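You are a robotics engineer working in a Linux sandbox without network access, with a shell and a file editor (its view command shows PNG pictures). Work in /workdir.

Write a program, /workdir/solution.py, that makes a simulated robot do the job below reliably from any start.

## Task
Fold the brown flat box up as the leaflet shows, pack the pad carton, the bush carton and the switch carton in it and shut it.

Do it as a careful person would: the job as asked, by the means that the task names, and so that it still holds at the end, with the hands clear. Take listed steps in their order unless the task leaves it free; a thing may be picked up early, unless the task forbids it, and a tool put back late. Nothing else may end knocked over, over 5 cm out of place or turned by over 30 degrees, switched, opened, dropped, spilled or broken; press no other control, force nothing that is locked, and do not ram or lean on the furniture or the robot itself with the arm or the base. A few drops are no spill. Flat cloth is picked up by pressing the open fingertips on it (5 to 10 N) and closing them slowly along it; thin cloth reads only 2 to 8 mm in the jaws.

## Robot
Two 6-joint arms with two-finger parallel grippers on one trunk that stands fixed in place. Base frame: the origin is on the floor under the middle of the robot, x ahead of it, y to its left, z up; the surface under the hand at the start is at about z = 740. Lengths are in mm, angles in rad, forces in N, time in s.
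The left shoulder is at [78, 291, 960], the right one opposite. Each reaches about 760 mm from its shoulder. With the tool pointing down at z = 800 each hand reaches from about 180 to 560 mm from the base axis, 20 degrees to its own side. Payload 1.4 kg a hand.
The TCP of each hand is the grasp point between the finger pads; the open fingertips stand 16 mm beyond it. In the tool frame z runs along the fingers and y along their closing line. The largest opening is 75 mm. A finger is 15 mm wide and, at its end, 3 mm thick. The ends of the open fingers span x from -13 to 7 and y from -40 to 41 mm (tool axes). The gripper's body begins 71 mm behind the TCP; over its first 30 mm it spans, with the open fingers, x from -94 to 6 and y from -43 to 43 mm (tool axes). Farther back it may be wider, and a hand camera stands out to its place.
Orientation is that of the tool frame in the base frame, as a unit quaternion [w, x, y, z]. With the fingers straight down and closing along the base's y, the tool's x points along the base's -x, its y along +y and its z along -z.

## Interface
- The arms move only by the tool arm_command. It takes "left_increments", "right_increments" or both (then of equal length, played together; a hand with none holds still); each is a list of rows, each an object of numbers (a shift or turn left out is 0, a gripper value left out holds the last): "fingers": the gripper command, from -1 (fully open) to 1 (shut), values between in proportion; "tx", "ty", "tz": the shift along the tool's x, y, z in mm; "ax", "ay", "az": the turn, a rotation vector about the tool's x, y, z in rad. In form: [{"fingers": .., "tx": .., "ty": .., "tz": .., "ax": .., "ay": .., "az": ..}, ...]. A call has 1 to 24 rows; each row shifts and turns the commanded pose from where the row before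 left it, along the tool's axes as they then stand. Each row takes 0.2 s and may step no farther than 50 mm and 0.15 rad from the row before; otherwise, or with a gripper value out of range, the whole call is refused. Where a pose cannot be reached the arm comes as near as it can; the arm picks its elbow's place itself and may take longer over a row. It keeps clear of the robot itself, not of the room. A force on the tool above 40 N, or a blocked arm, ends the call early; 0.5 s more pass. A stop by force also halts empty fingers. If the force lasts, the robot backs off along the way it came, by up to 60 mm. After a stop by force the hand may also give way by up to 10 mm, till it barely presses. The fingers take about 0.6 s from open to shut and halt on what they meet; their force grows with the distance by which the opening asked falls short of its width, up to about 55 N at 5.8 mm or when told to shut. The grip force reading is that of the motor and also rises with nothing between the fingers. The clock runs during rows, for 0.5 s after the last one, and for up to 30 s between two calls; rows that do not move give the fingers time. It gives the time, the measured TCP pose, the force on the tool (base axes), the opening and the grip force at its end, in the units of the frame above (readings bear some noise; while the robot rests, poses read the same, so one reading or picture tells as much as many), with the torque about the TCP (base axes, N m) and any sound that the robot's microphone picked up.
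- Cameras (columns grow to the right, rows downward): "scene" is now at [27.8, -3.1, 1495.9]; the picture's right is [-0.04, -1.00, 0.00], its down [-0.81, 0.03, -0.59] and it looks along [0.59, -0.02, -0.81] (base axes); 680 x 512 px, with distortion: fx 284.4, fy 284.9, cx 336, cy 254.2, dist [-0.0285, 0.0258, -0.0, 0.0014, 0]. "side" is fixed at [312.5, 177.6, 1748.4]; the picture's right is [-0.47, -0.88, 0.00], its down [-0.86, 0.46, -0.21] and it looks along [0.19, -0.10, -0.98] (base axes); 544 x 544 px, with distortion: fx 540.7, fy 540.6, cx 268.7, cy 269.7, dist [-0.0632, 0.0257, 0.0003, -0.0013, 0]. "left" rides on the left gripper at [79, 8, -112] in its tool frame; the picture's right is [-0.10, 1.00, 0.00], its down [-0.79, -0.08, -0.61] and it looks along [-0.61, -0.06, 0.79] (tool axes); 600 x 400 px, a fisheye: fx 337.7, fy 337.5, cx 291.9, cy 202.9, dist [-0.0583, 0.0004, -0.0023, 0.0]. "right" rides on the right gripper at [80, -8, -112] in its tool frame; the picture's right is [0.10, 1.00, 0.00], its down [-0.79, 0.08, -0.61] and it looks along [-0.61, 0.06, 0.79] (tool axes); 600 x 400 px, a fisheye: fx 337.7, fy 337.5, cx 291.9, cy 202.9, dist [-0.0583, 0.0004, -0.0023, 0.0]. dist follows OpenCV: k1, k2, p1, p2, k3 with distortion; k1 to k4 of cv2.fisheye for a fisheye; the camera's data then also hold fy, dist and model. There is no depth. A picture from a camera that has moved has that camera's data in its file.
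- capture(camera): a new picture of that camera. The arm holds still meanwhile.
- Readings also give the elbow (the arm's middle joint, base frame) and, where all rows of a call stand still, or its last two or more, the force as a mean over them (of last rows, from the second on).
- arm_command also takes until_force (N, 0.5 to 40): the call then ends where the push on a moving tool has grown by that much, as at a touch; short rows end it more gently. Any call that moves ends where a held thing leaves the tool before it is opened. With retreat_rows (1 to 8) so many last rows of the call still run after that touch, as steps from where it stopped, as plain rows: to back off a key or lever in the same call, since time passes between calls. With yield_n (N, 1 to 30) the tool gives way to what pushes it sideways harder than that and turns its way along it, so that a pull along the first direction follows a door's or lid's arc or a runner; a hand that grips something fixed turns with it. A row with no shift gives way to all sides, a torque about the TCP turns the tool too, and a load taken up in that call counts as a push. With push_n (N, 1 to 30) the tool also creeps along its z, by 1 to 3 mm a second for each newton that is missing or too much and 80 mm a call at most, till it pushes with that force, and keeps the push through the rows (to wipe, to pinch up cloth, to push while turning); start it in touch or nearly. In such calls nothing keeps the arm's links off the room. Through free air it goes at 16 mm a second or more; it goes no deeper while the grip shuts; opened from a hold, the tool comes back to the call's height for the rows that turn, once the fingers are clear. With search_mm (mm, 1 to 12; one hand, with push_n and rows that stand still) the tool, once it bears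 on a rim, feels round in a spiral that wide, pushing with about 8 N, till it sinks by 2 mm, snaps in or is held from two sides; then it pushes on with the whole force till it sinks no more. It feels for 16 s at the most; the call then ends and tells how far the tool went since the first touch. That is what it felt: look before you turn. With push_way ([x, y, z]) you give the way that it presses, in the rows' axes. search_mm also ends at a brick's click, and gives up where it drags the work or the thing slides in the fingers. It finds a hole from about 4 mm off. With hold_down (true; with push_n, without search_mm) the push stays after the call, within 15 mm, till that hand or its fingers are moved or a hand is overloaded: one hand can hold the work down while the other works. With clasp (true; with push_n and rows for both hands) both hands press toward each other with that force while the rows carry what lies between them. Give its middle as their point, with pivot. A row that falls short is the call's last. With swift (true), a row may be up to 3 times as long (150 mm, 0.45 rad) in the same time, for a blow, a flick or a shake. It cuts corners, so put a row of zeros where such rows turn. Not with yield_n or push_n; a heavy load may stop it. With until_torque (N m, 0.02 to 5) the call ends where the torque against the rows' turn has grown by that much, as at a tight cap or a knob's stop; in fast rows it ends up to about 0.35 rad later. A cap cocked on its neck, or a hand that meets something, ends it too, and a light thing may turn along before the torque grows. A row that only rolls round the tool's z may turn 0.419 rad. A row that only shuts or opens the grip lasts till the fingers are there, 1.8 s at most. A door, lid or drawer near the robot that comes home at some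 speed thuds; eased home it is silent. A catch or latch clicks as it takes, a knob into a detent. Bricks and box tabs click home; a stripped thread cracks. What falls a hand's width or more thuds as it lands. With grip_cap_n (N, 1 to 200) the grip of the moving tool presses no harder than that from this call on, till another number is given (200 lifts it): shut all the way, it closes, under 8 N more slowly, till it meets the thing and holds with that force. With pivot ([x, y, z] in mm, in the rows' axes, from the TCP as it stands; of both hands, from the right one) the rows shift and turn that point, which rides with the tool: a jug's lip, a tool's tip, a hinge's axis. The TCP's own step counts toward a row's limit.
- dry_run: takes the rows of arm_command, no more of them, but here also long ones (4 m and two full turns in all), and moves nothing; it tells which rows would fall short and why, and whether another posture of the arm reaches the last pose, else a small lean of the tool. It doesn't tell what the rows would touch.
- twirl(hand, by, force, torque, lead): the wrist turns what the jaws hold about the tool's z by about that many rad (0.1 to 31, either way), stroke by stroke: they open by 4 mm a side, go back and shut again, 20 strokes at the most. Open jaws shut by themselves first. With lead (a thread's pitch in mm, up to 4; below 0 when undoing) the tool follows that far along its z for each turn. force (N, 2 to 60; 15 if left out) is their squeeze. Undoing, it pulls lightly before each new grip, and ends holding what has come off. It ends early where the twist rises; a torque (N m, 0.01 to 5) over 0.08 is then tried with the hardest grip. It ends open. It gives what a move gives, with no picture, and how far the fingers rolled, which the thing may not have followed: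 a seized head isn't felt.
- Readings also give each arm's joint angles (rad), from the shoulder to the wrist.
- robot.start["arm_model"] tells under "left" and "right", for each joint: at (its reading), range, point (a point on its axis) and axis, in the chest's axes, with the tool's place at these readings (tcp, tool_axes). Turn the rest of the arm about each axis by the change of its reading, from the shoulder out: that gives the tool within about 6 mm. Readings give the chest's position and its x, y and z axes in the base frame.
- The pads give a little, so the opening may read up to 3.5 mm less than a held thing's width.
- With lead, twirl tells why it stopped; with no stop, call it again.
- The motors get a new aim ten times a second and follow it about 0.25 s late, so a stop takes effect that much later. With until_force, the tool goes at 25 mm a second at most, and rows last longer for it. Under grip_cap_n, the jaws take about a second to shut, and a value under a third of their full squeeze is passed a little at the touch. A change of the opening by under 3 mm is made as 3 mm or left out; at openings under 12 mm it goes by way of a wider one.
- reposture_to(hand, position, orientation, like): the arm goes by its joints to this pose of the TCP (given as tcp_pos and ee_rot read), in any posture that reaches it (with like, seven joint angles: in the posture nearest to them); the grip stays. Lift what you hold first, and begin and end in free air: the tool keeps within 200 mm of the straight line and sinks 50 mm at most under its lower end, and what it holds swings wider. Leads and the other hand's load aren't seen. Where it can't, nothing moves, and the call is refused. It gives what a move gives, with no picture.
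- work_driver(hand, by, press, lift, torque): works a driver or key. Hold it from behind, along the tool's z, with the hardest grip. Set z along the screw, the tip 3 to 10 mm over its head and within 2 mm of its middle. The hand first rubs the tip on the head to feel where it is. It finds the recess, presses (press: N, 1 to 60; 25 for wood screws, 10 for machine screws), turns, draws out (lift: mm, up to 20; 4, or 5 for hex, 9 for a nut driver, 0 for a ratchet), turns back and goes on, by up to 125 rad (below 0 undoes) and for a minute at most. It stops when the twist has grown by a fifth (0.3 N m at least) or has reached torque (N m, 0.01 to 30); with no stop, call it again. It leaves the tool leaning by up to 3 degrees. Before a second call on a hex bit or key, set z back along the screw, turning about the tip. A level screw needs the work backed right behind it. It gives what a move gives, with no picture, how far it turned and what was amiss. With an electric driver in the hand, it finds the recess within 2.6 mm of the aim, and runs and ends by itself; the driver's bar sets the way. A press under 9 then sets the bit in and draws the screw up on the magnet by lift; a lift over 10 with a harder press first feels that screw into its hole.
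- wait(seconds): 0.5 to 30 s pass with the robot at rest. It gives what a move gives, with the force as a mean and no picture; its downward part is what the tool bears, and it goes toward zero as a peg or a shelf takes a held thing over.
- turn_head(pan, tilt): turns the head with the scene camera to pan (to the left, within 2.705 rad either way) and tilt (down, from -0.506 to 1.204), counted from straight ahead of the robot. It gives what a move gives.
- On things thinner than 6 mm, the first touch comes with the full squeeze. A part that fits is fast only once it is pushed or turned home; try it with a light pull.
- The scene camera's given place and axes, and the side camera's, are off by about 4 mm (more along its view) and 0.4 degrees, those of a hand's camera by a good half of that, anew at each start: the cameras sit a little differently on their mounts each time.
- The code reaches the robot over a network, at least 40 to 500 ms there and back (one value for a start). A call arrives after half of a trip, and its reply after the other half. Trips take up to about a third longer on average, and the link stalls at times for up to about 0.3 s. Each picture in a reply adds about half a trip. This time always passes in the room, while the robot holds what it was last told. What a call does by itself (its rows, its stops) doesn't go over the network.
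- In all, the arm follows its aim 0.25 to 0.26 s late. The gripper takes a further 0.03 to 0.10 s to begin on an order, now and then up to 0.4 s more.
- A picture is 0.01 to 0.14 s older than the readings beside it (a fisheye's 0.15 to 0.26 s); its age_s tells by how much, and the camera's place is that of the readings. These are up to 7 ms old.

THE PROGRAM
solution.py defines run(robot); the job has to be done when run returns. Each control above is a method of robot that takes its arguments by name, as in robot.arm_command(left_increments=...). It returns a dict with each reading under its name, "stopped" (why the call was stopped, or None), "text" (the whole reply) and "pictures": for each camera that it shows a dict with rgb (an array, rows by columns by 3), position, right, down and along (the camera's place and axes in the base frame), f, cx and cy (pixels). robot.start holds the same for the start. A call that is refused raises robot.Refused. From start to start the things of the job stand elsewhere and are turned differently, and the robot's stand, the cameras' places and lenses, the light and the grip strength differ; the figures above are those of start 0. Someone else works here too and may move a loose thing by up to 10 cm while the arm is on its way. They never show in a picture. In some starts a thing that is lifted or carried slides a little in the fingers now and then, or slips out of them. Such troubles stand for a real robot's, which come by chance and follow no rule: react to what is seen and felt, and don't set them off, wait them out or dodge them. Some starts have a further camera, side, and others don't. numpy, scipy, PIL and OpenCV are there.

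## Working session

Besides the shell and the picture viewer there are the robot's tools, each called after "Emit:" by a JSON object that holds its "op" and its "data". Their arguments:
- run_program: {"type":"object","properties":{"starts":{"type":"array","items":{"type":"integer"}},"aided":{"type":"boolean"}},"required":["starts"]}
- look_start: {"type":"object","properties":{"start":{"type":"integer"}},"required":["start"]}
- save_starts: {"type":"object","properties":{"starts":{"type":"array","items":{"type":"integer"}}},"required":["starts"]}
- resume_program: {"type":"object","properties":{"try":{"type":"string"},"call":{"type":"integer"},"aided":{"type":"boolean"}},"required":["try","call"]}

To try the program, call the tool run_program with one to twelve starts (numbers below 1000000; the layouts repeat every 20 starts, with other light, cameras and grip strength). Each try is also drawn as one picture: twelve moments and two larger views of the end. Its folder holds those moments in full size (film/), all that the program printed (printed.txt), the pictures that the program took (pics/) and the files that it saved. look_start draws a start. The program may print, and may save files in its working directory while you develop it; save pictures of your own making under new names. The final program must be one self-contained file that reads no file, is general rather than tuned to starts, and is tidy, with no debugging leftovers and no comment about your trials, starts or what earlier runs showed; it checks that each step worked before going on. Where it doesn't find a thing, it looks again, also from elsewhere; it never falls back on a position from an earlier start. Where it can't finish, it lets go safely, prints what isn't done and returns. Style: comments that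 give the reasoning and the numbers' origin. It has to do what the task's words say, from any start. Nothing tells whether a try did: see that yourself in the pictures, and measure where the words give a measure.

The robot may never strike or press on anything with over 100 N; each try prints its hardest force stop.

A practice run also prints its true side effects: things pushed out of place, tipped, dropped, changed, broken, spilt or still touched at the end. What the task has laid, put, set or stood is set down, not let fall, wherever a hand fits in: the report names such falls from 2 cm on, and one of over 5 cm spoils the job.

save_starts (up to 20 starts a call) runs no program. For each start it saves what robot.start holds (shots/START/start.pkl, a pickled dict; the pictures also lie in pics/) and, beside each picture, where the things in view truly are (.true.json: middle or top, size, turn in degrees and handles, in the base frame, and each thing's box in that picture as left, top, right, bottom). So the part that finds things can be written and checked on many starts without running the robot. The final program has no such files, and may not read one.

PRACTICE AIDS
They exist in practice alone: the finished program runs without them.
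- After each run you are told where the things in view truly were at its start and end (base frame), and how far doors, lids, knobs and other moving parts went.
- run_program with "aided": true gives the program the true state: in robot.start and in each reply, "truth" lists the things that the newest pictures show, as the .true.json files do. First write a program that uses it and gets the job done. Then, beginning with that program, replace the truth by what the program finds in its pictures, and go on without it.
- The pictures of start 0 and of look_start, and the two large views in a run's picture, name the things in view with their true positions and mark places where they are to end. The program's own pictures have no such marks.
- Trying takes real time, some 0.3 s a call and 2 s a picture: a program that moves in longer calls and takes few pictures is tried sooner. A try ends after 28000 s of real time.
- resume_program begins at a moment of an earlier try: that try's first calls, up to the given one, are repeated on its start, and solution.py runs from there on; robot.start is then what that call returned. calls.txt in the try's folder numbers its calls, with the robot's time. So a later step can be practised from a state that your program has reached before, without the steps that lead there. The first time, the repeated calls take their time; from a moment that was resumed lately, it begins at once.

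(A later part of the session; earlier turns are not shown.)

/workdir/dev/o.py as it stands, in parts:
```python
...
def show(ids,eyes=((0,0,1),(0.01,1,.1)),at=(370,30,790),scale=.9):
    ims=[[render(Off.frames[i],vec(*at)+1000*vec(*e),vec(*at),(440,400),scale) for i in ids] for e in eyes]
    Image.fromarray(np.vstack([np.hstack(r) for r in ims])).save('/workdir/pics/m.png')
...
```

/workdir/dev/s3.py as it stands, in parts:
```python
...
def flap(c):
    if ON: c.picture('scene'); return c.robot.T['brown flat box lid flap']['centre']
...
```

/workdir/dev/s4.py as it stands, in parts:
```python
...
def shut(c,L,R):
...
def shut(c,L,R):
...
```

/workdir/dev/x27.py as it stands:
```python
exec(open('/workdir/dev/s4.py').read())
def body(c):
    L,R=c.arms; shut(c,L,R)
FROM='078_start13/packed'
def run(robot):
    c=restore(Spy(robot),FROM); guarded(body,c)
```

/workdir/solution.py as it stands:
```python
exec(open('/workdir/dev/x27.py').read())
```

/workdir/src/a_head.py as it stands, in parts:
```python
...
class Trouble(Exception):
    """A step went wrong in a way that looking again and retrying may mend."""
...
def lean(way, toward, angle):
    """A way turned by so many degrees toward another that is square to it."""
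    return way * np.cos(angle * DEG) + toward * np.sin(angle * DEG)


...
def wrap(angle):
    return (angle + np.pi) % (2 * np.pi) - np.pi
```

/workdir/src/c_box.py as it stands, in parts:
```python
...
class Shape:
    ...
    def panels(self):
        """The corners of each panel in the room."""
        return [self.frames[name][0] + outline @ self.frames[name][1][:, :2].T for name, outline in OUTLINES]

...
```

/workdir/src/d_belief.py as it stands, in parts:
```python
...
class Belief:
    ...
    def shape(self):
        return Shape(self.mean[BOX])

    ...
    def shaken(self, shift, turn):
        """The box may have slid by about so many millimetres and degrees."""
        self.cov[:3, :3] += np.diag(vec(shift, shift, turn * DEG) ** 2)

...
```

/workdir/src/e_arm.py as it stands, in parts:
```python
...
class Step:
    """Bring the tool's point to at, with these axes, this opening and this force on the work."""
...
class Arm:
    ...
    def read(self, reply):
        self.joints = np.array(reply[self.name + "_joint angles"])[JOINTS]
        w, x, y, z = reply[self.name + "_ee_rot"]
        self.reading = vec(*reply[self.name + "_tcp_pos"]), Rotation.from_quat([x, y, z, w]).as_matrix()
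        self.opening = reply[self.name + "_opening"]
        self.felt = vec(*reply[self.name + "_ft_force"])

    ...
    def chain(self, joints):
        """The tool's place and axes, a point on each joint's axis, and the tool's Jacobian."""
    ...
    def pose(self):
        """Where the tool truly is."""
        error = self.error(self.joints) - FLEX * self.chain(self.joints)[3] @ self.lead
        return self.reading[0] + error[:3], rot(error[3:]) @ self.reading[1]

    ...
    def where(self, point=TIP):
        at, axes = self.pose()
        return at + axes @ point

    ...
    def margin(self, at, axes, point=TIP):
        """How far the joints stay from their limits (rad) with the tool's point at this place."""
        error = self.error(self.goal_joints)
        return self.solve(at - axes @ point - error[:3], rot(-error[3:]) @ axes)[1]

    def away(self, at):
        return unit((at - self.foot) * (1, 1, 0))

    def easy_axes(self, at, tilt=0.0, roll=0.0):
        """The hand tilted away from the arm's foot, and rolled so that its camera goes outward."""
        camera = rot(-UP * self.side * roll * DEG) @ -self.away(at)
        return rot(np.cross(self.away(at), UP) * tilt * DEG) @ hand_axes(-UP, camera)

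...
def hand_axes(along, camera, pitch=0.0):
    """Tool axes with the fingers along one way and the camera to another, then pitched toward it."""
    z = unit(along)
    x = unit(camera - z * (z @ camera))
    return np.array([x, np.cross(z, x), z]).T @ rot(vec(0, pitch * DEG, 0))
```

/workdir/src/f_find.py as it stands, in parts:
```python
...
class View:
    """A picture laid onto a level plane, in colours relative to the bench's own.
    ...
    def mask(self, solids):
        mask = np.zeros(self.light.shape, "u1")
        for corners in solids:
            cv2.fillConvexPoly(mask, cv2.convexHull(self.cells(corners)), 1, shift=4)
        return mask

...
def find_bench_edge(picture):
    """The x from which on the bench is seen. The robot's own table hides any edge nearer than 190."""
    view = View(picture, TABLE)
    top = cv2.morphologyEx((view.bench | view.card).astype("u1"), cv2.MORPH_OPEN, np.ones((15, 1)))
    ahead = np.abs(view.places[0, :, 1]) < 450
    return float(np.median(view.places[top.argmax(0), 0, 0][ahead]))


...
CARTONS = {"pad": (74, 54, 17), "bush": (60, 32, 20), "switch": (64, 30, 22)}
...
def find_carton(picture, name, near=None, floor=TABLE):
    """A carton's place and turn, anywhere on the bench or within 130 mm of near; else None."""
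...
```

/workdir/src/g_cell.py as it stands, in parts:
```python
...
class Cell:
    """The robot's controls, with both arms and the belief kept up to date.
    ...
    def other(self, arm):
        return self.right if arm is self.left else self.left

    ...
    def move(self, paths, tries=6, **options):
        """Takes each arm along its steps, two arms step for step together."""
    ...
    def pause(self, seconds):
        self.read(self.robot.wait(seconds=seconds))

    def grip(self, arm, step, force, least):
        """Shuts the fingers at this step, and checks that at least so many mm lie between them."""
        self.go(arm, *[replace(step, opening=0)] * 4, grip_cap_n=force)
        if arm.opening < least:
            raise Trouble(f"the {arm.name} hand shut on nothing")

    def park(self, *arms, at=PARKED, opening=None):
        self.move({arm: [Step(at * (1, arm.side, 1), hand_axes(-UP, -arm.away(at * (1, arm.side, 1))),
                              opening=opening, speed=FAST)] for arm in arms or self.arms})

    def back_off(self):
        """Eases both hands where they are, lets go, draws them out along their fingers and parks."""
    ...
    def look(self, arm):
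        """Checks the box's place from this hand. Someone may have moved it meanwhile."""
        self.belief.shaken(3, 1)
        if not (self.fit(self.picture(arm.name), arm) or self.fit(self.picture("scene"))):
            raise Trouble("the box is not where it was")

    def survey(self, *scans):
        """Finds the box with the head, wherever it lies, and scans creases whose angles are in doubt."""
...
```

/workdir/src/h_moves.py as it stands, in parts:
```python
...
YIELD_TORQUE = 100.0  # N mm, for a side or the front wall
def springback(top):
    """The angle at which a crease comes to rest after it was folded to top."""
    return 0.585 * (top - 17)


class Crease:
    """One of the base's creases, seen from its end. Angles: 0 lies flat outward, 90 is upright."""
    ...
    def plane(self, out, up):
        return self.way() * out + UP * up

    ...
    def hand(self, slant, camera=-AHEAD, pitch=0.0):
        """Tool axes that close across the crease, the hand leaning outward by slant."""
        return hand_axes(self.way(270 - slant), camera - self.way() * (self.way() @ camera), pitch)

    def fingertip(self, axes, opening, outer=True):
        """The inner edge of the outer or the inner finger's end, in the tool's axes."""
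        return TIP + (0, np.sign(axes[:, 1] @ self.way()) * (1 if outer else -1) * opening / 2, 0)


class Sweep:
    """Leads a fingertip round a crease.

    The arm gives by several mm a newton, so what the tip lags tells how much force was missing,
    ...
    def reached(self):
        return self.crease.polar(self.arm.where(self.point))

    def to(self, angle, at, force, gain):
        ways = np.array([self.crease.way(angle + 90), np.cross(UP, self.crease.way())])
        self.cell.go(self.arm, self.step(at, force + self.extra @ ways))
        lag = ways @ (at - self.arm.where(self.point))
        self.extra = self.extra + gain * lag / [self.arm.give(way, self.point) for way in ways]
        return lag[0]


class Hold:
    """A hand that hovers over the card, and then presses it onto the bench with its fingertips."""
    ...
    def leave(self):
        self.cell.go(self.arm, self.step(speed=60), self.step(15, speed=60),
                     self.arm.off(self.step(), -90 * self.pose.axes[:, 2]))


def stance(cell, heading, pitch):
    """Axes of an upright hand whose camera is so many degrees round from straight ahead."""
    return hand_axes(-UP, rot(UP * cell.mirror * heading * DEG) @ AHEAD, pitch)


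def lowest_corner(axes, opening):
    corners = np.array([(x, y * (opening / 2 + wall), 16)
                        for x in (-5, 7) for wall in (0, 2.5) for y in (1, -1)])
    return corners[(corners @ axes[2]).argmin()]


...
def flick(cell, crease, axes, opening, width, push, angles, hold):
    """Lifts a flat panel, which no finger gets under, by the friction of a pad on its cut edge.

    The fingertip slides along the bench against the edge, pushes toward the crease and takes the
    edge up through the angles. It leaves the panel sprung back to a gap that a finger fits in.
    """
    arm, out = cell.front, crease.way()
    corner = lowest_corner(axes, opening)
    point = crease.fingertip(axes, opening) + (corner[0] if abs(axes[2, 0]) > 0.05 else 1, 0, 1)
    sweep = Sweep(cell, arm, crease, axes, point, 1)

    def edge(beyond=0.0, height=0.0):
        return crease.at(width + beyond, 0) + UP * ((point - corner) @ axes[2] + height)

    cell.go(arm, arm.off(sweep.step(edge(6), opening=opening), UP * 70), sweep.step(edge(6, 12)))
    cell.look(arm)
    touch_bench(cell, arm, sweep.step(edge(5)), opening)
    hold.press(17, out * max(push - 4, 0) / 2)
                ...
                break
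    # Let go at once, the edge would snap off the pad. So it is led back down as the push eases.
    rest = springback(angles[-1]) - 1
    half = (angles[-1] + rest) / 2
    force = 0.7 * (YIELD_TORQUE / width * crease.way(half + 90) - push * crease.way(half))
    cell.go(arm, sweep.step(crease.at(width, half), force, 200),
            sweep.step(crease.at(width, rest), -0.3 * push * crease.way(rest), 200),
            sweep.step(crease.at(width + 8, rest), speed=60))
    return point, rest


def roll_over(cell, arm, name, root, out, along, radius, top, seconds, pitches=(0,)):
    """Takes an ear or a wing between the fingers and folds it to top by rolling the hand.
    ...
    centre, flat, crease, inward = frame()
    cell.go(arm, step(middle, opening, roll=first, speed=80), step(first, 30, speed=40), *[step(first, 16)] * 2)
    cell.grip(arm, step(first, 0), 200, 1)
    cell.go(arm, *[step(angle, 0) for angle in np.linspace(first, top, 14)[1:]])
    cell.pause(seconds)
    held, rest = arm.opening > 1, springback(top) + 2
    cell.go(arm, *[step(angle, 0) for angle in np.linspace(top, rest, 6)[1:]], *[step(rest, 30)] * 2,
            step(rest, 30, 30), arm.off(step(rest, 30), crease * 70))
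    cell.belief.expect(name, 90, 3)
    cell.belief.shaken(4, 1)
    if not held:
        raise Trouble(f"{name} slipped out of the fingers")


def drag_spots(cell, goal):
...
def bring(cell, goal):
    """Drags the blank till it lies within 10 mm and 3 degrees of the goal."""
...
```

View /workdir/start0/pics/000_scene.png

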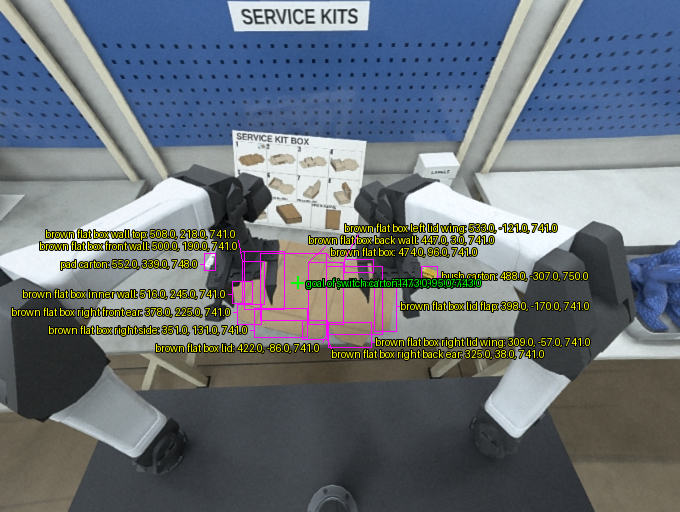

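```bash
cd /workdir; sed -i '/global SC; SC=/d' src/f_find.py
cat > src/i_fold.py <<'EOF'
# ---------------------------------------------------------------- folding the tray

def work_places(cell):
    """Where the flat blank lies for its far side, its near side, the ears and front, and the back.

    Both arms reach its middle at about 370. The far side has to stay clear of the leaflet, the
    near side's edge (152 from the middle) has to lie on the bench, and so has most of the base.
    """
    edge = cell.bench_edge
    return {"far": cell.place(max(335, edge + 75), 30), "near": cell.place(max(385, edge + 170), 30),
            "front": cell.place(368), "back": cell.place(385, 0, 15)}


def require(cell, name, least):
    if cell.belief.angle(name) < least:
        raise Trouble(f"{name} stands at {cell.belief.angle(name):.0f} degrees only")


def overfold_side(cell, sweep, start, top):
    """Takes a side from start up and over to top, holds it there and lets it come back upright."""
    arm, crease = sweep.arm, sweep.crease
    depth = min(12, crease.at(51, start)[2] - TABLE - 1.5)

    def on_pad(angle):
        return crease.at(51, angle) + sweep.axes[:, 2] * np.interp(angle, (25, 70), (depth, 14))

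    def push(angle):
        """The pad's friction lets its push on the edge point 25 degrees above level at the most."""
        rise = 25 - 0.4 * max(0, angle - 30)
        lever = np.interp(angle, (65, 80), (51, 45)) * np.sin((angle + rise) * DEG)
        return 0.9 * YIELD_TORQUE / lever * crease.way(180 - rise)

    cell.go(arm, sweep.step(on_pad(start) + crease.way() * 7, speed=60), sweep.step(on_pad(start), push(start), 40))
    for angle in (30, 48, 66, 84):
        if angle > start:
            sweep.to(angle, on_pad(angle), push(angle), (0.6, 0))
    radius = np.clip(sweep.reached()[0], 30, 38)

    def tip(angle, torque, turn=90):
        return crease.at(radius, angle), crease.way(angle + turn) * torque / radius

    for angle in (102, 120, 137):
        sweep.to(angle, *tip(angle, 0.95 * YIELD_TORQUE), (0.6, 0))
    # From 136 degrees on the ears meet the flat walls and bend back, which takes ever more torque.
    for torque in range(220, 660, 70):
        angle = max(angle + 0.7, sweep.reached()[1] + 1)
        cell.go(arm, sweep.step(*tip(angle, torque, 100)))
        if sweep.reached()[1] > top:
            break
    cell.pause(12)
    cell.go(arm, sweep.step(*tip(angle, YIELD_TORQUE)),
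            *[sweep.step(*tip(back, YIELD_TORQUE * max(0, back - 90) / 60), 100) for back in (135, 119, 103, 88, 72)],
            sweep.step(crease.at(35, 70) + crease.plane(5, 50)))


def fold_side(cell, which):
    """The back hand holds the base down in line with the push, and the front hand folds."""
    near, arm = which == "near", cell.front
    sx = cell.mirror if near else -cell.mirror
    name = ("side", sx)
    bring(cell, work_places(cell)[which])
    cell.park(arm)
    hold = Hold(cell, cell.back, (-40 * sx, 47), stance(cell, 95 if near else 110, 16), 50)
    crease = Crease(cell, 101.5 * sx, -28, (sx, 0))
    # Pitched, the hand's body stays on its own arm's side of the holding hand.
    axes, start = crease.hand(6, cell.way(0, -1), -30), cell.belief.angle(name)
    sweep = Sweep(cell, arm, crease, axes, crease.pad_corner(axes, 50), 0.5)
    if start < 9:
        start = flick(cell, Crease(cell, 101.5 * sx, 15 if near else -25, (sx, 0)), axes, 50, 50.9,
                      9 if near else 7, (10, 23, 38), hold)
        cell.go(arm, sweep.step(crease.at(60, start)))
    else:
        cell.go(arm, arm.off(sweep.step(crease.at(58, start), opening=50), UP * 70))
        cell.look(arm)
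        hold.press(17, crease.way() * 2)
    overfold_side(cell, sweep, start, 148 if start < 60 else 152)
    hold.leave()
    cell.belief.expect(name, 87, 5)
    for sy in (1, -1):
        cell.belief.expect(("ear", sx, sy), -30, 15)
    cell.belief.shaken(5, 1)
    for arm in cell.arms:
        cell.look(arm)
    # A side that leans out holds its ears up under the inner wall, which then cannot go down.
    require(cell, name, 84)


def fold_ears(cell, sy):
    """Each arm folds the two ears at its own end, while the other holds the blank's other end."""
    arm = cell.back if sy > 0 else cell.front
    bring(cell, work_places(cell)["front"])
    cell.park(arm)
    hold = Hold(cell, cell.other(arm), (0, -160 if sy > 0 else 200), stance(cell, 180 + 80 * sy, 12), 70)
    hold.press(15)
    for sx in (cell.mirror, -cell.mirror):
        name = ("ear", sx, sy)
        # An ear that stands out by 8 degrees or more jams the wall that is raised against it.
        for seconds in (6, 15):
            if cell.belief.angle(name) < 85:
                roll_over(cell, arm, name, (131.5 * sx, 68 * sy), (0, sy), (sx, 0), 41, 166, seconds, (0, -10, 10))
        require(cell, name, 82)
    hold.leave()
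    cell.park(arm)


# The front wall is rolled over the ears by the two fingers as a fork. Each row gives the hand's
# slant, the opening, and the force outward and upward that the creases then need.
# First the inner fingertip (at so many mm out and up from the crease) bends the inner wall down:
BEND = [(0, 84, 20, 4, -2, 0), (-10, 84, 25, 44, -3, -1), (-20, 75, 30, 46, -3, -3), (-24, 63, 35, 44, -1, -5),
        (-23, 52, 35, 38, 0, -8)]
# Then the hand rights itself about the outer fingertip, which keeps the front wall upright:
PIVOT = [(37, 45, -3, -7), (30, 42, -3, -6), (23, 39, -4, -5), (12, 34, -5, -4), (0, 29, -6, -3)]
# Last it tips the wall inward by its top edge, so that the tabs clear the floor, and pinches:
PINCH = [(-8, 30, -5, -1), (-15, 32, -4, 0), (-15, 26, -4, 0), (-15, 21, -4, 0), (-15, 15, -4, 0),
         (-8, 12, -4, -2), (0, 9, -4, -4), (0, 13, -4, -5), (0, 16, -4, -5)]


def roll_front(cell, crease, start):
    def step(out, up, slant, opening, force_out=0.0, force_up=0.0, outer=False, depth=0.0):
        axes = crease.hand(slant)
        return Step(crease.hinge + crease.plane(out, up), axes, crease.fingertip(axes, opening, outer) - UP * depth,
                    opening, crease.plane(force_out, force_up), 60 if outer else 100)

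    def lift(angle, force=0.0, gap=0.0):
        """The flat strip's edge lies on the back of the shut fingers, 22 mm above their end."""
        cos, sin = np.cos(angle * DEG), np.sin(angle * DEG)
        return step(106 * cos + 0.5 + gap, 106 * sin - 20.7, 20, 4, -force * sin, force * cos)

    arm = cell.front
    cell.go(arm, step(112, 80, 10, 40), lift(start + 20, gap=30), lift(start, gap=10))
    cell.go(arm, lift(start), *[lift(*row) for row in ((35, 0.8), (50, 1.3), (65, 1.5), (80, 1.6)) if row[0] > start])
    # One call for each row, as the fingers need the time to follow.
    for row in BEND:
        cell.go(arm, step(*row))
    for row in PIVOT:
        cell.go(arm, step(CARD / 2, 23, *row, outer=True))
    for row in PINCH:
        cell.go(arm, step(CARD / 2, 52.5, *row, outer=True, depth=31))
    cell.go(arm, *[step(10, 21, 0, 30, outer=True)] * 2, step(10, 90, 0, 30, outer=True))


def fold_front(cell):
    arm, crease = cell.front, Crease(cell, 0, -71.5, (0, -1))
    bring(cell, work_places(cell)["front"])
    hold = Hold(cell, cell.back, (0, 30), cell.back.easy_axes(cell.at(0, 30), 22, -62), 0)
    start = cell.belief.angle("front")
    if start < 14:
        # Front wall, top and inner wall rise as one strip, as the innermost crease takes most torque.
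        start = flick(cell, crease, crease.hand(6), 40, 105.5, 4, (6, 14, 24, 32, 40, 48, 55), hold) - 3
    else:
        hold.press(16)
    cell.clicks = 0
    roll_front(cell, crease, start)
    hold.leave()
    for name in ("front", "top", "inner"):
        cell.belief.expect(name, 90, 3)
    cell.park(cell.back)
    if not cell.clicks:
        handle = Handle(cell)
        handle.press()
        handle.let_go()
    if not cell.clicks:
        raise Trouble("the tabs have not clicked home")


# ---------------------------------------------------------------- folding the lid

class Handle:
    """The front hand holds the box by its doubled front wall, to move it and to hold it down."""

    def __init__(self, cell):
        self.cell, self.arm = cell, cell.front
        cell.go(self.arm, self.arm.off(self.step(opening=40), UP * 80))
        cell.look(self.arm)
        cell.go(self.arm, self.step(speed=80))
        cell.grip(self.arm, self.step(), 25, 5)
        self.pose = self.step()

    def step(self, **changes):
        """Toward the far side, the hand leaves the near side to its camera and clears the plate."""
        cell = self.cell
        return Step(cell.at(-55 * cell.mirror, -67.9, 24), hand_axes(-UP, cell.way(cell.mirror, 0)), **changes)

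    def moved(self, turn, pivot, shift=ZERO, **changes):
        return Step(pivot + turn @ (self.pose.at - pivot) + shift, turn @ self.pose.axes, **changes)

    def press(self):
        self.cell.go(self.arm, replace(self.pose, speed=30), replace(self.pose, force=-UP * 8, speed=60))

    def carry(self, goal):
        belief, middle = self.cell.belief, self.cell.at(0, 0)
        end = self.moved(rot(UP * wrap(goal[2] - belief.mean[2])), middle, vec(*goal[:2], TABLE) - middle)
        self.cell.go(self.arm, replace(self.pose, speed=60), replace(self.pose, at=self.pose.at + UP * 8, speed=60),
                     replace(end, at=end.at + UP * 8, speed=100))
        self.pose, belief.mean[:3] = end, goal
        belief.shaken(4, 2)
        self.press()
        if self.arm.opening < 5:
            raise Trouble("the box slipped out of the fingers")

    def let_go(self):
        self.cell.go(self.arm, replace(self.pose, speed=60), *[replace(self.pose, opening=30)] * 2,
                     self.arm.off(self.pose, UP * 70))
        self.cell.belief.shaken(2, 1)


class Lid(Crease):
    """The back wall, the lid and its flap as a chain. Their angles all count from the level."""

    def __init__(self, cell):
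        super().__init__(cell, 0, 71.5, (0, 1))

    def angles(self):
        return np.cumsum([self.cell.belief.angle(name) for name in ("back", "lid", "flap")])

    def expect(self, *angles):
        for name, angle in zip(("back", "lid", "flap"), np.diff(np.r_[0, angles])):
            self.cell.belief.expect(name, angle, 6)

    def along(self, back, lid, length=133.0):
        return self.hinge + 51 * self.way(back) + length * self.way(lid)

    def by_flap(self, back, lid, flap, opening=0, pull=0.0, lift=0.0, out=18.0, shift=ZERO):
        """The back hand on the flap. It comes from 28 degrees nearer, as its wrist needs that."""
        near = self.cell.way(self.cell.mirror, 0)
        return Step(self.along(back, lid) + out * self.way(flap) + shift,
                    hand_axes(-lean(self.way(flap), near, 28), near), TIP, opening,
                    pull * self.way(lid) + lift * self.way(lid + 90), 100)

    def take_flap(self, *angles, shift=ZERO):
        arm = self.cell.back
        self.cell.go(arm, replace(self.by_flap(*angles, 70, out=90, shift=shift), speed=FAST),
                     self.by_flap(*angles, 70, shift=shift), self.by_flap(*angles, 20, shift=shift))
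        self.cell.grip(arm, self.by_flap(*angles, shift=shift), 200, 1)

    def leave_flap(self, *angles):
        arm = self.cell.back
        held = arm.opening > 1
        self.cell.go(arm, self.by_flap(*angles), *[self.by_flap(*angles, 35)] * 2, self.by_flap(*angles, 35, out=80))
        self.expect(*angles)
        self.cell.look(arm)
        self.cell.park(arm)
        if not held:
            raise Trouble("the flap slipped out of the fingers")


def raise_back(cell, handle):
    """Tips the box onto its front edge, which lifts the flap off the bench into the other hand."""
    handle.carry(work_places(cell)["back"])
    lid, arm, pivot = Lid(cell), cell.back, cell.at(0, -73)
    cell.fit(cell.picture("scene"))

    def tipped(angle):
        turn = rot(cell.way(1, 0) * angle * DEG)
        return handle.moved(turn, pivot, speed=100), pivot + turn @ (lid.hinge - pivot) - lid.hinge

    cell.go(cell.front, *[tipped(angle)[0] for angle in (0, 8, 16, 24, 32)])
    # Under their own weight the back wall and the lid sag by 4 and 2 degrees.
    lid.take_flap(28, 26, 31, shift=tipped(32)[1])
    cell.move({cell.front: [tipped(angle)[0] for angle in (24, 16, 8, 0)],
               arm: [lid.by_flap(28, 30, 31, shift=tipped(angle)[1]) for angle in (24, 16, 8, 0)]})
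    handle.press()
    cell.go(arm, *[lid.by_flap(back, back + 9, back + 3, pull=1.5, lift=0.8) for back in (35, 48, 60, 72, 82, 90)])
    cell.pause(3)
    # With the lid kept upright, pushing it down swings the back wall out and so folds the lid's crease.
    cell.go(arm, *[lid.by_flap(back, 100, 94, pull=pull, lift=1)
                   for back, pull in ((75, 0), (60, -1), (45, -2.5), (28, -4))])
    cell.pause(3)
    cell.go(arm, lid.by_flap(33, 88, 88, pull=-2))
    lid.leave_flap(39, 73, 73)
    require(cell, "back", 25)


def fold_wings(cell, handle):
    """The box is turned so that the back hand reaches each wing along its crease."""
    for sx, place in ((cell.mirror, cell.place(388, 98, -21)), (-cell.mirror, cell.place(380, 100, -33))):
        name = ("wing", sx)
        for seconds in (10, 20):
            if cell.belief.angle(name) < 85:
                handle.carry(place)
                roll_over(cell, cell.back, name, (97 * sx, 224), (sx, 0), (0, 1), 31, 168, seconds)
        # A wing that stands out would land on the side wall instead of going in behind it.
        require(cell, name, 82)
    cell.park(cell.back)


def fold_flap(cell, handle):
    """The lid is lowered while the hand rolls the flap over, as the wrist cannot follow it otherwise."""
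    handle.carry(cell.place(395, 0, 18))
    cell.fit(cell.picture("scene"))
    lid, arm = Lid(cell), cell.back
    start, top = lid.angles(), vec(20, 32, 160)
    rest = vec(start[0] - 5, start[1] - 18, start[1] - 18 + springback(top[2] - top[1]) + 2)
    lid.take_flap(*start)
    cell.go(arm, *[lid.by_flap(*start + (top - start) * share, lift=-1.2 * share) for share in np.arange(1, 9) / 8])
    cell.pause(5)
    cell.go(arm, *[lid.by_flap(*angles) for angles in np.linspace(top, rest, 5)[1:]])
    lid.leave_flap(*rest)
    require(cell, "flap", 55)


def fold_lid(cell):
    handle = Handle(cell)
    if cell.belief.angle("back") < 25:
        raise_back(cell, handle)
    fold_wings(cell, handle)
    if cell.belief.angle("flap") < 55:
        fold_flap(cell, handle)
    handle.carry(packing_place(cell))
    handle.let_go()
    cell.park(cell.front)


def packing_place(cell):
    """Within both arms' reach with upright hands, and wholly on the bench."""
    return cell.place(max(368, cell.bench_edge + 110))


EOF
cat > src/j_pack.py <<'EOF'
# ---------------------------------------------------------------- the cartons

# The cartons' places along the box. Between them and to the walls is room for an opened finger.
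SLOTS = {"pad": 0, "bush": -58, "switch": 58}


def locate(cell, name):
    """A carton's place and turn, from the head, else from the hands held over the bench."""
    for at in (PARKED, WIDE):
        cell.park(at=at)
        place = find_carton(cell.survey(), name)
        if place is not None:
            return place
    for arm, y in itertools.product(cell.arms, (450, 250)):
        at = vec(380, y * arm.side, 960)
        cell.go(arm, Step(at, arm.easy_axes(at), opening=75, speed=FAST))
        picture = cell.picture(arm.name)
        cell.fit(picture, arm)
        cell.park(arm)
        place = find_carton(picture, name)
        if place is not None:
            return place
    raise Trouble(f"the {name} carton is not in view")


def plan_grasp(arm, name, place, goal, yaws, slants):
    """The least tilted hand that reaches a carton both at its place and, at one of the yaws, at goal.

    Gives the tool's axes at both. Beyond the pitches here the hand's body or camera meets the bench.
    """
    at, tilts = vec(*place[:2], TABLE + 4), itertools.product((0, -10, 10, -20, 20, -30, -40), slants)
    for pitch, slant in sorted(tilts, key=lambda tilt: abs(tilt[0]) + 2 * abs(tilt[1])):
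        for sign in (1, -1):
            along = rot(UP * place[2]) @ AHEAD * sign
            axes = rot(along * slant * DEG) @ hand_axes(-UP, along, pitch)
            if arm.margin(at, axes) > 0.12:
                for yaw in yaws:
                    turned = rot(UP * (yaw - place[2])) @ axes
                    if arm.margin(goal, turned) > 0.12:
                        return axes, turned
    return None


def carry_carton(cell, arm, name, place, goal, yaws, height, slants=(0,)):
    """Takes a carton by its long faces and sets it down at goal, lifted by height on the way."""
    width = CARTONS[name][1]
    # The hand looks from right above. If the carton is elsewhere by then, it follows and looks again.
    for _ in range(4):
        grasp = plan_grasp(arm, name, place, goal, yaws, slants)
        if grasp is None:
            raise Trouble(f"the {name} carton is out of reach")
        take = Step(vec(*place[:2], TABLE + 4), grasp[0], opening=75)
        cell.go(arm, arm.off(take, UP * 130), arm.off(take, UP * 60))
        picture = cell.picture(arm.name)
        cell.fit(picture, arm)
        before, place = place, find_carton(picture, name, place)
        if place is None:
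            raise Trouble(f"the {name} carton is not under the hand")
        turn = wrap(2 * (place[2] - before[2])) / 2
        place[2] = before[2] + turn
        if np.linalg.norm(place[:2] - before[:2]) < 25 and abs(turn) < 15 * DEG:
            break
    take = Step(vec(*place[:2], TABLE + 4), rot(UP * turn) @ grasp[0], speed=60)
    put = Step(goal + UP * 4.5, grasp[1], speed=60)
    cell.go(arm, arm.off(take, UP * 28, opening=min(75, width + 30), speed=150), take)
    cell.grip(arm, take, 20, width - 8)
    cell.go(arm, arm.off(take, UP * 15, speed=60), arm.off(take, UP * height, speed=150),
            arm.off(put, UP * height, speed=180), arm.off(put, UP * min(height, 55), speed=150))
    if arm.opening < width - 8:
        raise Trouble(f"the {name} carton slipped out of the fingers")
    cell.go(arm, replace(put, at=put.at + UP * 6), replace(put, force=-UP, speed=20))
    cell.go(arm, *[replace(put, opening=width + 10)] * 3, arm.off(put, UP * 60, speed=80), arm.off(put, UP * 200))


def nearer_arm(cell, place):
    return cell.left if place[1] > 0 else cell.right


def slot(cell, name):
    """Where a carton goes in the box, and the two yaws at which it lies across the box there."""
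    yaw = cell.belief.mean[2]
    return cell.at(SLOTS[name] * cell.mirror, 3, CARD), (yaw + 90 * DEG, yaw - 90 * DEG)


def set_aside(cell, name, place, taken):
    """Moves a carton to the nearest free bench that an upright hand reaches well."""
    arm = nearer_arm(cell, place)
    cell.park(at=WIDE)
    view = View(cell.survey(), TABLE)
    way = np.linalg.norm(view.places - place[:2], axis=-1)
    bench = cv2.morphologyEx((view.bench | view.card | (way < 60)).astype("u1"), cv2.MORPH_CLOSE, np.ones((3, 3)))
    clear = cv2.distanceTransform(bench, cv2.DIST_L2, 5) * view.step
    apart = cv2.distanceTransform(1 - view.mask(taken), cv2.DIST_L2, 5) * view.step
    reach = np.linalg.norm(view.places - arm.foot[:2], axis=-1)
    # Room is worth far more than a short way. With 60 mm of bench and 80 to other things it is enough.
    room = np.minimum(np.minimum(clear - 60, apart - 80), 0)
    merit = np.where((reach > 250) & (reach < 450), 20 * room - way, -np.inf)
    goal = vec(*view.places[np.unravel_index(merit.argmax(), merit.shape)], TABLE)
    yaws = place[2] + vec(0, 30, -30, 60, -60) * DEG
    carry_carton(cell, arm, name, place, goal, yaws, 35, (0, 8, -8, 16, -16, 24, -24))
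    cell.park(arm)
    return goal


def outline_at(place):
    return [vec(*place[:2], TABLE) + np.c_[outline, np.zeros(len(outline))] @ rot(UP * place[2]).T
            for _, outline in OUTLINES]


def clear_bench(cell):
    """Sets those cartons aside that lie within 65 mm of the blank's ways."""
    stops = [cell.belief.mean[:3], *work_places(cell).values()]
    ways = [np.vstack(outline_at(a) + outline_at(b)) for a, b in zip(stops, stops[1:])]
    hulls = [cv2.convexHull(way[:, :2].astype("f4")) for way in ways]
    cell.park(at=WIDE)
    picture = cell.survey()
    places = {name: find_carton(picture, name) for name in CARTONS}
    places = {name: locate(cell, name) if place is None else place for name, place in places.items()}
    for name, place in places.items():
        if max(cv2.pointPolygonTest(hull, place[:2].tolist(), True) for hull in hulls) > -65:
            others = [footprint(other, places[other]) for other in places if other != name]
            places[name] = set_aside(cell, name, place, ways + others)


def footprint(name, place):
    corners = np.array([(x, y, 0) for x in (-0.5, 0.5) for y in (-0.5, 0.5)]) * CARTONS[name]
    return corners @ rot(UP * place[2]).T + (*place[:2], TABLE)


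def is_packed(cell, name, place):
    """Whether the carton lies within the walls, with 8 mm to the sides, where the wings go in."""
    corners = (footprint(name, place) - cell.at(0, 0)) @ rot(UP * cell.belief.mean[2])
    return bool((np.abs(corners[:, :2]) < (90, 58)).all())


def pack(cell, name):
    place = locate(cell, name)
    if is_packed(cell, name, place):
        return
    arm = nearer_arm(cell, place)
    # A slanted hand would hold the carton tilted, so one that lies too far out is first fetched in.
    if plan_grasp(arm, name, place, *slot(cell, name), (0,)) is None:
        picture = cell.survey()
        others = [(other, find_carton(picture, other)) for other in CARTONS if other != name]
        set_aside(cell, name, place, cell.belief.shape().panels() + [footprint(*o) for o in others if o[1] is not None])
        place = locate(cell, name)
    # The front arm only has to clear the 54 mm wall, the back arm the open lid.
    top = max(corners[:, 2].max() for corners in cell.belief.shape().panels()) - TABLE
    carry_carton(cell, arm, name, place, *slot(cell, name), 70 if arm is cell.front else top + 15)
    if not is_packed(cell, name, locate(cell, name)):
        raise Trouble(f"the {name} carton does not lie in its place")


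EOF
cat > src/k_shut.py <<'EOF'
# ---------------------------------------------------------------- shutting the lid

class Shutting(Lid):
    """The two hands' poses while the lid is shut.

    The back wall springs outward. Unless it stands square while the wings go in, they catch on
    its ears, so the back hand pushes the lid close to their common crease and not at its end.
    """

    def on_lid(self, back, lid, length, slant, opening, push=0.0, gap=0.0):
        """The back hand's inner fingertip on the lid, so far from the back wall."""
        axes, normal = self.hand(slant), self.way(lid + 90)
        return Step(self.along(back, lid, length) - (CARD + gap) * normal, axes,
                    self.fingertip(axes, opening, False), opening, push * normal, 100)

    def on_both(self, push=0.0, inward=0.0):
        """Its outer fingertip also on the back wall, with the lid at 148 degrees."""
        span = self.at(42, 87) - self.on_lid(87, 148, 52, 0, 0).at
        step = self.on_lid(87, 148, 52, np.arctan2(-span[2], span @ self.way()) / DEG, np.linalg.norm(span), push)
        return replace(step, force=step.force - inward * self.way())

    def fence(self, y, z, slant, force=0.0):
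        """The front hand's shut fingers, which keep the light box from sliding away."""
        return Step(self.cell.at(0, y, z), self.hand(-slant), TIP, 0, force * self.way(), 80)

    def on_end(self, lid, flap, push=0.0, inward=0.0, gap=0.0, fork=None, speed=60):
        """The front hand's upper fingertip on the lid's end and its lower one on the flap.

        fork gives the hand's slant and opening instead, where the lower finger is to stay off.
        """
        upper = self.along(89, lid, 111) - (CARD / 2 + gap) * self.way(lid + 90)
        span = upper - (self.along(89, lid) + 25 * self.way(lid + flap) - CARD / 2 * self.way(lid + flap + 90))
        slant, opening = fork or (np.arctan2(span[2], span @ self.way()) / DEG, np.linalg.norm(span))
        axes = self.hand(-slant)
        return Step(upper, axes, self.fingertip(axes, opening), opening,
                    push * self.way(lid + 90) + inward * self.way(), speed)


def shut_lid(cell):
    front, back, lid = cell.front, cell.back, Shutting(cell)

    def both(back_steps, front_steps):
        count = max(len(back_steps), len(front_steps))
        cell.move({arm: steps + steps[-1:] * (count - len(steps))
                   for arm, steps in ((back, back_steps), (front, front_steps))})

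    cell.park()
    cell.survey()
    start = lid.angles()[:2]
    under = lid.on_lid(*start, 27, 60, 0, gap=22)
    both([Step(under.at + lid.plane(150, 110), lid.hand(35), opening=0, speed=FAST)],
         [replace(lid.fence(-110, 100, 30), speed=FAST)])
    cell.look(front)
    under = lid.on_lid(*start, 27, 60, 0, gap=22)
    both([replace(under, at=under.at + lid.plane(70, 20)), under], [lid.fence(-95, 70, 30), lid.fence(-76, 25, 38)])
    # Back wall, lid, place on the lid, slant, opening and push: the lid's crease gives more than the wall's.
    rows = [(*start, 27, 60, 0, 0), (40, 70, 27, 52, 0, 0.8), (55, 88, 27, 42, 0, 1.2), (70, 106, 25, 36, 0, 1.8),
            (82, 120, 23, 34, 40, 2.3), (90, 130, 23, 34, 60, 2.7), (90, 140, 30, 34, 75, 3), (89, 147, 42, 34, 75, 2.7)]
    for row in rows:
        if row[1] >= start[1]:
            both([lid.on_lid(*row)], [lid.fence(-75, 25, 38, min(row[-1], 2))])
    both([replace(lid.on_both(1.2), speed=40)], [lid.fence(-75, 25, 38, 1)])
    cell.go(front, lid.fence(-90, 30, 38), replace(lid.fence(-125, 110, 25), speed=150),
            lid.on_end(150, 70, gap=25, fork=(20, 60), speed=150), lid.on_end(153, 70, 1.5, fork=(20, 60)))
    # At 158 degrees the flap's edge is just above the front wall. It is bent in behind it and led down.
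    both([lid.on_both(0, 1)], [lid.on_end(158, 72, 1.8, fork=(20, 50))])
    both([lid.on_both(0, 2.5), lid.on_both(0, 4.5)], [lid.on_end(158, 85, 1.8, 1.5), lid.on_end(158, 106, 1.8, 3.5)])
    cell.go(front, lid.on_end(162, 106, 1.8, 3.5, speed=30), lid.on_end(166, 103, 2, 3.5, speed=30))
    both([lid.on_both(0, 2.5), lid.on_both(0, 1)],
         [lid.on_end(166, 90, 2.5, 2, fork=(15, 36)), lid.on_end(167, 90, 2.5, fork=(0, 50))])
    for angle, push in ((174, 3), (180, 4), (180, 10)):
        cell.go(front, lid.on_end(angle, 90, push, fork=(0, 50), speed=30))
    cell.pause(5)
    cell.go(back, lid.on_both(), back.off(lid.on_both(), lid.plane(50, 90)))
    cell.go(front, *[lid.on_end(180, 90, gap=gap, fork=(0, 50), speed=speed) for gap, speed in ((0, 30), (10, 10), (130, 100))])
    lid.expect(88, 178, 266)
    cell.park()
    cell.survey()


EOF
cat > src/z_main.py <<'EOF'
# ---------------------------------------------------------------- the job

# Places of the left hand, with tilt and roll, that all show the blank and spread over the joints'
# working ranges, so that the arm's errors can be told apart.
SIGHTS = [(260, 130, 880, 0, 0), (330, 170, 830, 15, 80), (400, 40, 820, 20, -30), (300, -60, 830, 20, -90),
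          (430, 110, 800, 0, 90), (300, 60, 790, 10, 30), (380, 200, 800, -10, 0)]


def find_blank(cell):
    cell.read(cell.robot.turn_head(pan=0, tilt=0.95))
    cell.park(at=WIDE, opening=75)
    cell.bench_edge = find_bench_edge(cell.survey())
    cell.mirror = 1 if np.cos(cell.belief.mean[2]) < 0 else -1


def calibrate(cell, arm):
    fits = 0
    for x, y, z, tilt, roll in SIGHTS:
        at = vec(x, y * arm.side + cell.belief.mean[1] / 2, z)
        cell.go(arm, arm.off(Step(at, arm.easy_axes(at, tilt, roll), opening=75), ZERO))
        fits += cell.fit(cell.picture(arm.name), arm)
    cell.park(arm)
    if fits < 4:
        raise Trouble(f"the {arm.name} hand does not see the blank")


def job(cell):
    """The steps in the leaflet's order: what, how, and the creases in doubt if it goes wrong."""
    yield "find the blank", lambda: find_blank(cell), []
    for arm in cell.arms:
        yield f"calibrate the {arm.name} arm", lambda: calibrate(cell, arm), []
    yield "make room", lambda: clear_bench(cell), []
    for which, sx in (("far", -cell.mirror), ("near", cell.mirror)):
        yield f"fold up the {which} side", lambda: fold_side(cell, which), [("side", sx)]
    for which, sy in (("front", -1), ("back", 1)):
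        yield f"fold in the {which} ears", lambda: fold_ears(cell, sy), [("ear", 1, sy), ("ear", -1, sy)]
    yield "roll the front wall over", lambda: fold_front(cell), ["front", "top", "inner"]
    yield "fold the lid", lambda: fold_lid(cell), ["back", "lid", "flap", ("wing", 1), ("wing", -1)]
    for name in CARTONS:
        yield f"pack the {name} carton", lambda: pack(cell, name), []
    yield "shut the lid", lambda: shut_lid(cell), ["back", "lid"]


def attempt(cell, what, work, doubts):
    """Tries a step up to three times, each from what the pictures then show."""
    for again in range(3):
        try:
            if again:
                cell.back_off()
                cell.survey(*[{crease: range(0, 101, 4)} for crease in doubts])
            work()
            return True
        except (Trouble, cell.robot.Refused) as trouble:
            print(f"{what}: {trouble}")
    return False


def run(robot):
    cell = Cell(robot)
    steps = job(cell)
    for what, work, doubts in steps:
        if not attempt(cell, what, work, doubts):
            attempt(cell, "let go", cell.back_off, [])
            print("Not done:", ", ".join([what] + [step[0] for step in steps]))
            return
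    print("The box is folded, packed and shut.")
EOF
python3 - <<'EOF'
import re
p='/workdir/src/h_moves.py'; s=open(p).read()
s=s.replace('''        return TIP + (0, np.sign(axes[:, 1] @ self.way()) * (1 if outer else -1) * opening / 2, 0)
''','''        return TIP + (0, np.sign(axes[:, 1] @ self.way()) * (1 if outer else -1) * opening / 2, 0)

    def pad_corner(self, axes, opening):
        """The lowest point of the outer finger's pad."""
        return self.fingertip(axes, opening) + (lowest_corner(axes, 0)[0] if abs(axes[2, 0]) > 0.05 else 1, 0, 1)
''')
s=s.replace('''    corner = lowest_corner(axes, opening)
    point = crease.fingertip(axes, opening) + (corner[0] if abs(axes[2, 0]) > 0.05 else 1, 0, 1)
''','''    corner, point = lowest_corner(axes, opening), crease.pad_corner(axes, opening)
''')
s=s.replace("    return point, rest\n","    return rest\n")
s=s.replace('''    cell.belief.shaken(4, 1)
    if not held:
        raise Trouble(f"{name} slipped out of the fingers")
''','''    if not held:
        raise Trouble(f"{name} slipped out of the fingers")
    cell.look(arm)
''')
s=s.replace("cell.belief.expect(name, 90, 3)","cell.belief.expect(name, 88, 5)")
open(p,'w').write(s)
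EOF
cat > build.sh <<'EOF'
cat /workdir/src/*.py > /workdir/solution.py
EOF
sed -n 1,200p dev/geo.py | head -90; cat runs/083*/calls.txt | tail -3; cat runs/083*/printed.txt | tail
```

```text
from scipy.spatial import ConvexHull
def mirror(half): return half+[(-x,y) for x,y in half[::-1]]
def flipx(P): return [(-x,y) for x,y in P]
def flipy(P): return [(x,-y) for x,y in P]
_side=[(101.5,-68),(152.4,-68),(152.4,68),(101.5,68)]
_ear=[(103.5,68),(150.5,68),(150.5,109),(140,127),(103.5,127)]
_wing=[(97,130),(111,139),(121,150),(140,178),(140,233),(97,248)]
# name: parent, hinge point, axis, polygon
PAN={'base':(None,None,None,mirror([(101.5,-71.5),(101.5,71.5)])),
 'rs':('base',(101.5,0),(0,-1),_side),'ls':('base',(-101.5,0),(0,1),flipx(_side)),
 'rbe':('rs',(0,68),(1,0),_ear),'lbe':('ls',(0,68),(1,0),flipx(_ear)),
 'rfe':('rs',(0,-68),(-1,0),flipy(_ear)),'lfe':('ls',(0,-68),(-1,0),flipx(flipy(_ear))),
 'fw':('base',(0,-71.5),(-1,0),mirror([(101.5,-122.5),(101.5,-71.5)])),
 'wt':('fw',(0,-122.5),(-1,0),mirror([(99,-129.8),(99,-122.5)])),
 'iw':('wt',(0,-129.8),(-1,0),mirror([(95,-177.5),(98.5,-129.8)])),
 'bw':('base',(0,71.5),(1,0),mirror([(100.5,71.5),(100.5,122.5)])),
 'lid':('bw',(0,122.5),(1,0),mirror([(97,122.5),(97,255.5)])),
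 'rlw':('lid',(97,0),(0,-1),_wing),'llw':('lid',(-97,0),(0,1),flipx(_wing)),
 'lf':('lid',(0,255.5),(1,0),mirror([(92,255.5),(80,298)]))}
def panel_frames(ang,tb=np.zeros(3),Rb=np.eye(3)):
    F={}
    for n,(par,pt,ax,_) in PAN.items():
        if par is None: F[n]=(tb+Rb@V(0,0,1.5),Rb); continue
        t,R=F[par]; Q=rv(V(*ax,0)*ang.get(n,0)*D2R); c=V(*pt,0)
        F[n]=(t+R@(c-Q@c),R@Q)
    return F
class Hull:
    def __init__(s,pts,name='',step=5):
        s.v=np.array(pts,float); h=ConvexHull(s.v); s.eq=np.unique(h.equations.round(4),axis=0); s.tri=h.simplices; s.name=name
        E={}
        for t,e in zip(h.simplices,h.equations.round(3)):
            for i in range(3): E.setdefault(tuple(sorted((t[i],t[i-1]))),[]).append(tuple(e))
        s.edges=[k for k,v in E.items() if v[0]!=v[1]]
        s.pts=np.vstack([np.linspace(s.v[a],s.v[b],2+int(np.linalg.norm(s.v[a]-s.v[b])/step)) for a,b in s.edges])
        s.c=s.v.mean(0); s.r=np.linalg.norm(s.v-s.c,axis=1).max()
    def sd(s,P): return (P@s.eq[:,:3].T+s.eq[:,3]).max(1)
def cuboid(x,y,z,name='',step=8): return Hull([(a,b,c) for a in x for b in y for c in z],name,step)
PH={n:Hull([(x,y,z) for x,y in p[3] for z in(-1.5,1.5)],n) for n,p in PAN.items()}
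def _fing(s):
    f=lambda pts,n:Hull([(x,s*y,z) for x,z,t in pts for y in(0,t)],n+'+-'[s<0],3 if n=='tip' else 6)
    return [f([(6.5,15,2),(-5,15,2),(6.5,-14,7),(-28,-14,4)],'tip'),f([(6.5,-14,7),(-28,-14,4),(-50,-35,6),(6.5,-52,23),(6.5,-64,24),(-50,-64,24),(-50,-52,20)],'mid'),f([(-50,-35,6),(-50,-52,20),(-50,-66,24),(-96,-66,24),(-96,-55,22)],'tail')]
FING={1:_fing(1),-1:_fing(-1)}
def _cyl(x,r,z,n): return Hull([(x+r*np.cos(a),r*np.sin(a),k) for a in np.arange(10)*np.pi/5 for k in z],n,15)
BODY=[cuboid((-96,7),(-43,43),(-86,-56),'body'),_cyl(-44,31,(-175,-86),'motor'),cuboid((-100,-70),(-15,15),(-105,-86),'gear'),cuboid((-15,70),(-7,7),(-113,-101),'stalk'),cuboid((62,100),(-24,24),(-135,-97),'cam')]
_ball=lambda r,n:Hull([r*unit(v) for v in np.array(np.meshgrid(*[[-1,0,1]]*3)).reshape(3,-1).T if v.any()],n,25)
BALL={r:_ball(r,'arm') for r in(36,42)}
def hand_parts(p,R,op,K=None,q=None):
    o=[(h,p,R) for h in BODY]
    for s in(1,-1): o+=[(h,p+R[:,1]*s*op/2,R) for h in FING[s]]
    if K is not None:
        _,_,pts,axs=K.chain(q); I=np.eye(3); w=pts[4]-axs[4]*((pts[4]-pts[3])@axs[4])
        o+=[(BALL[36],w,I),(BALL[36],w+unit(pts[4]-w)*35,I),(BALL[42],pts[3],I)]+[(BALL[42],pts[3]+(pts[2]-pts[3])*k,I) for k in(.2,.4,.6,.8,1)]
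    return o
def box_parts(ang,tb=np.zeros(3),Rb=np.eye(3)): return [(PH[n],t,R) for n,(t,R) in panel_frames(ang,tb,Rb).items()]
PLATE=[(cuboid((0,162),(-420,420),(805,862),'plate',10),np.zeros(3),np.eye(3))]
def gaps(A,B,lim=40):
    out=[]
    for h,p,R in A:
        for g,t,Q in B:
            if np.linalg.norm(p+R@h.c-t-Q@g.c)>h.r+g.r+lim: continue
            d=min(g.sd((h.pts@R.T+p-t)@Q).min(),h.sd((g.pts@Q.T+t-p)@R).min())
            if d<lim: out.append((round(float(d),1),h.name,g.name))
    return sorted(out)
def gap(A,B,lim=40):
    g=gaps(A,B,lim); return g[0] if g else (lim,'','')
def lowest(A): return min(((h.v@R.T+p)[:,2].min(),h.name) for h,p,R in A)
def render(groups,eye,at,size=(500,400),scale=1.):
    z=unit(np.array(at,float)-eye); x=unit(np.cross(z,UP) if abs(z[2])<.99 else V(0,-1,0)); y=np.cross(z,x); M=np.array([x,y,z])
    w,hh=size; im=np.full((hh,w,3),235,'u1'); zb=np.full((hh,w),1e9)
    for parts,col in groups:
        for h,p,R in parts:
            P=(h.v@R.T+p-at)@M.T; uv=P[:,:2]*scale+[w/2,hh/2]
            for t in h.tri:
                n=np.cross(P[t[1]]-P[t[0]],P[t[2]]-P[t[0]]); 
                if abs(n[2])<1e-6: continue
                n=unit(n)*-np.sign(n[2]); a=np.maximum(uv[t].min(0).astype(int),0); b=np.minimum(uv[t].max(0).astype(int)+2,[w,hh])
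                if (b<=a).any(): continue
                m=np.zeros((b[1]-a[1],b[0]-a[0]),'u1'); cv2.fillConvexPoly(m,((uv[t]-a)*16).astype('i4'),1,8,4)
                X,Y=np.meshgrid((np.arange(a[0],b[0])-w/2)/scale,(np.arange(a[1],b[1])-hh/2)/scale)
                d=np.clip(P[t[0],2]-(n[0]*(X-P[t[0],0])+n[1]*(Y-P[t[0],1]))/n[2],P[t,2].min(),P[t,2].max())
                sub=zb[a[1]:b[1],a[0]:b[0]]; k=(m>0)&(d<sub); sub[k]=d[k]
                im[a[1]:b[1],a[0]:b[0]][k]=np.array(col)*(.6+.4*(n@unit([-.4,-.6,-.7])))
    e=(np.abs(np.diff(zb,axis=0,prepend=zb[:1]))>5)|(np.abs(np.diff(zb,axis=1,prepend=zb[:,:1]))>5); im[e]=20
    return im
349 718.7 s wait
350 718.7 s capture
351 719.0 s capture
```

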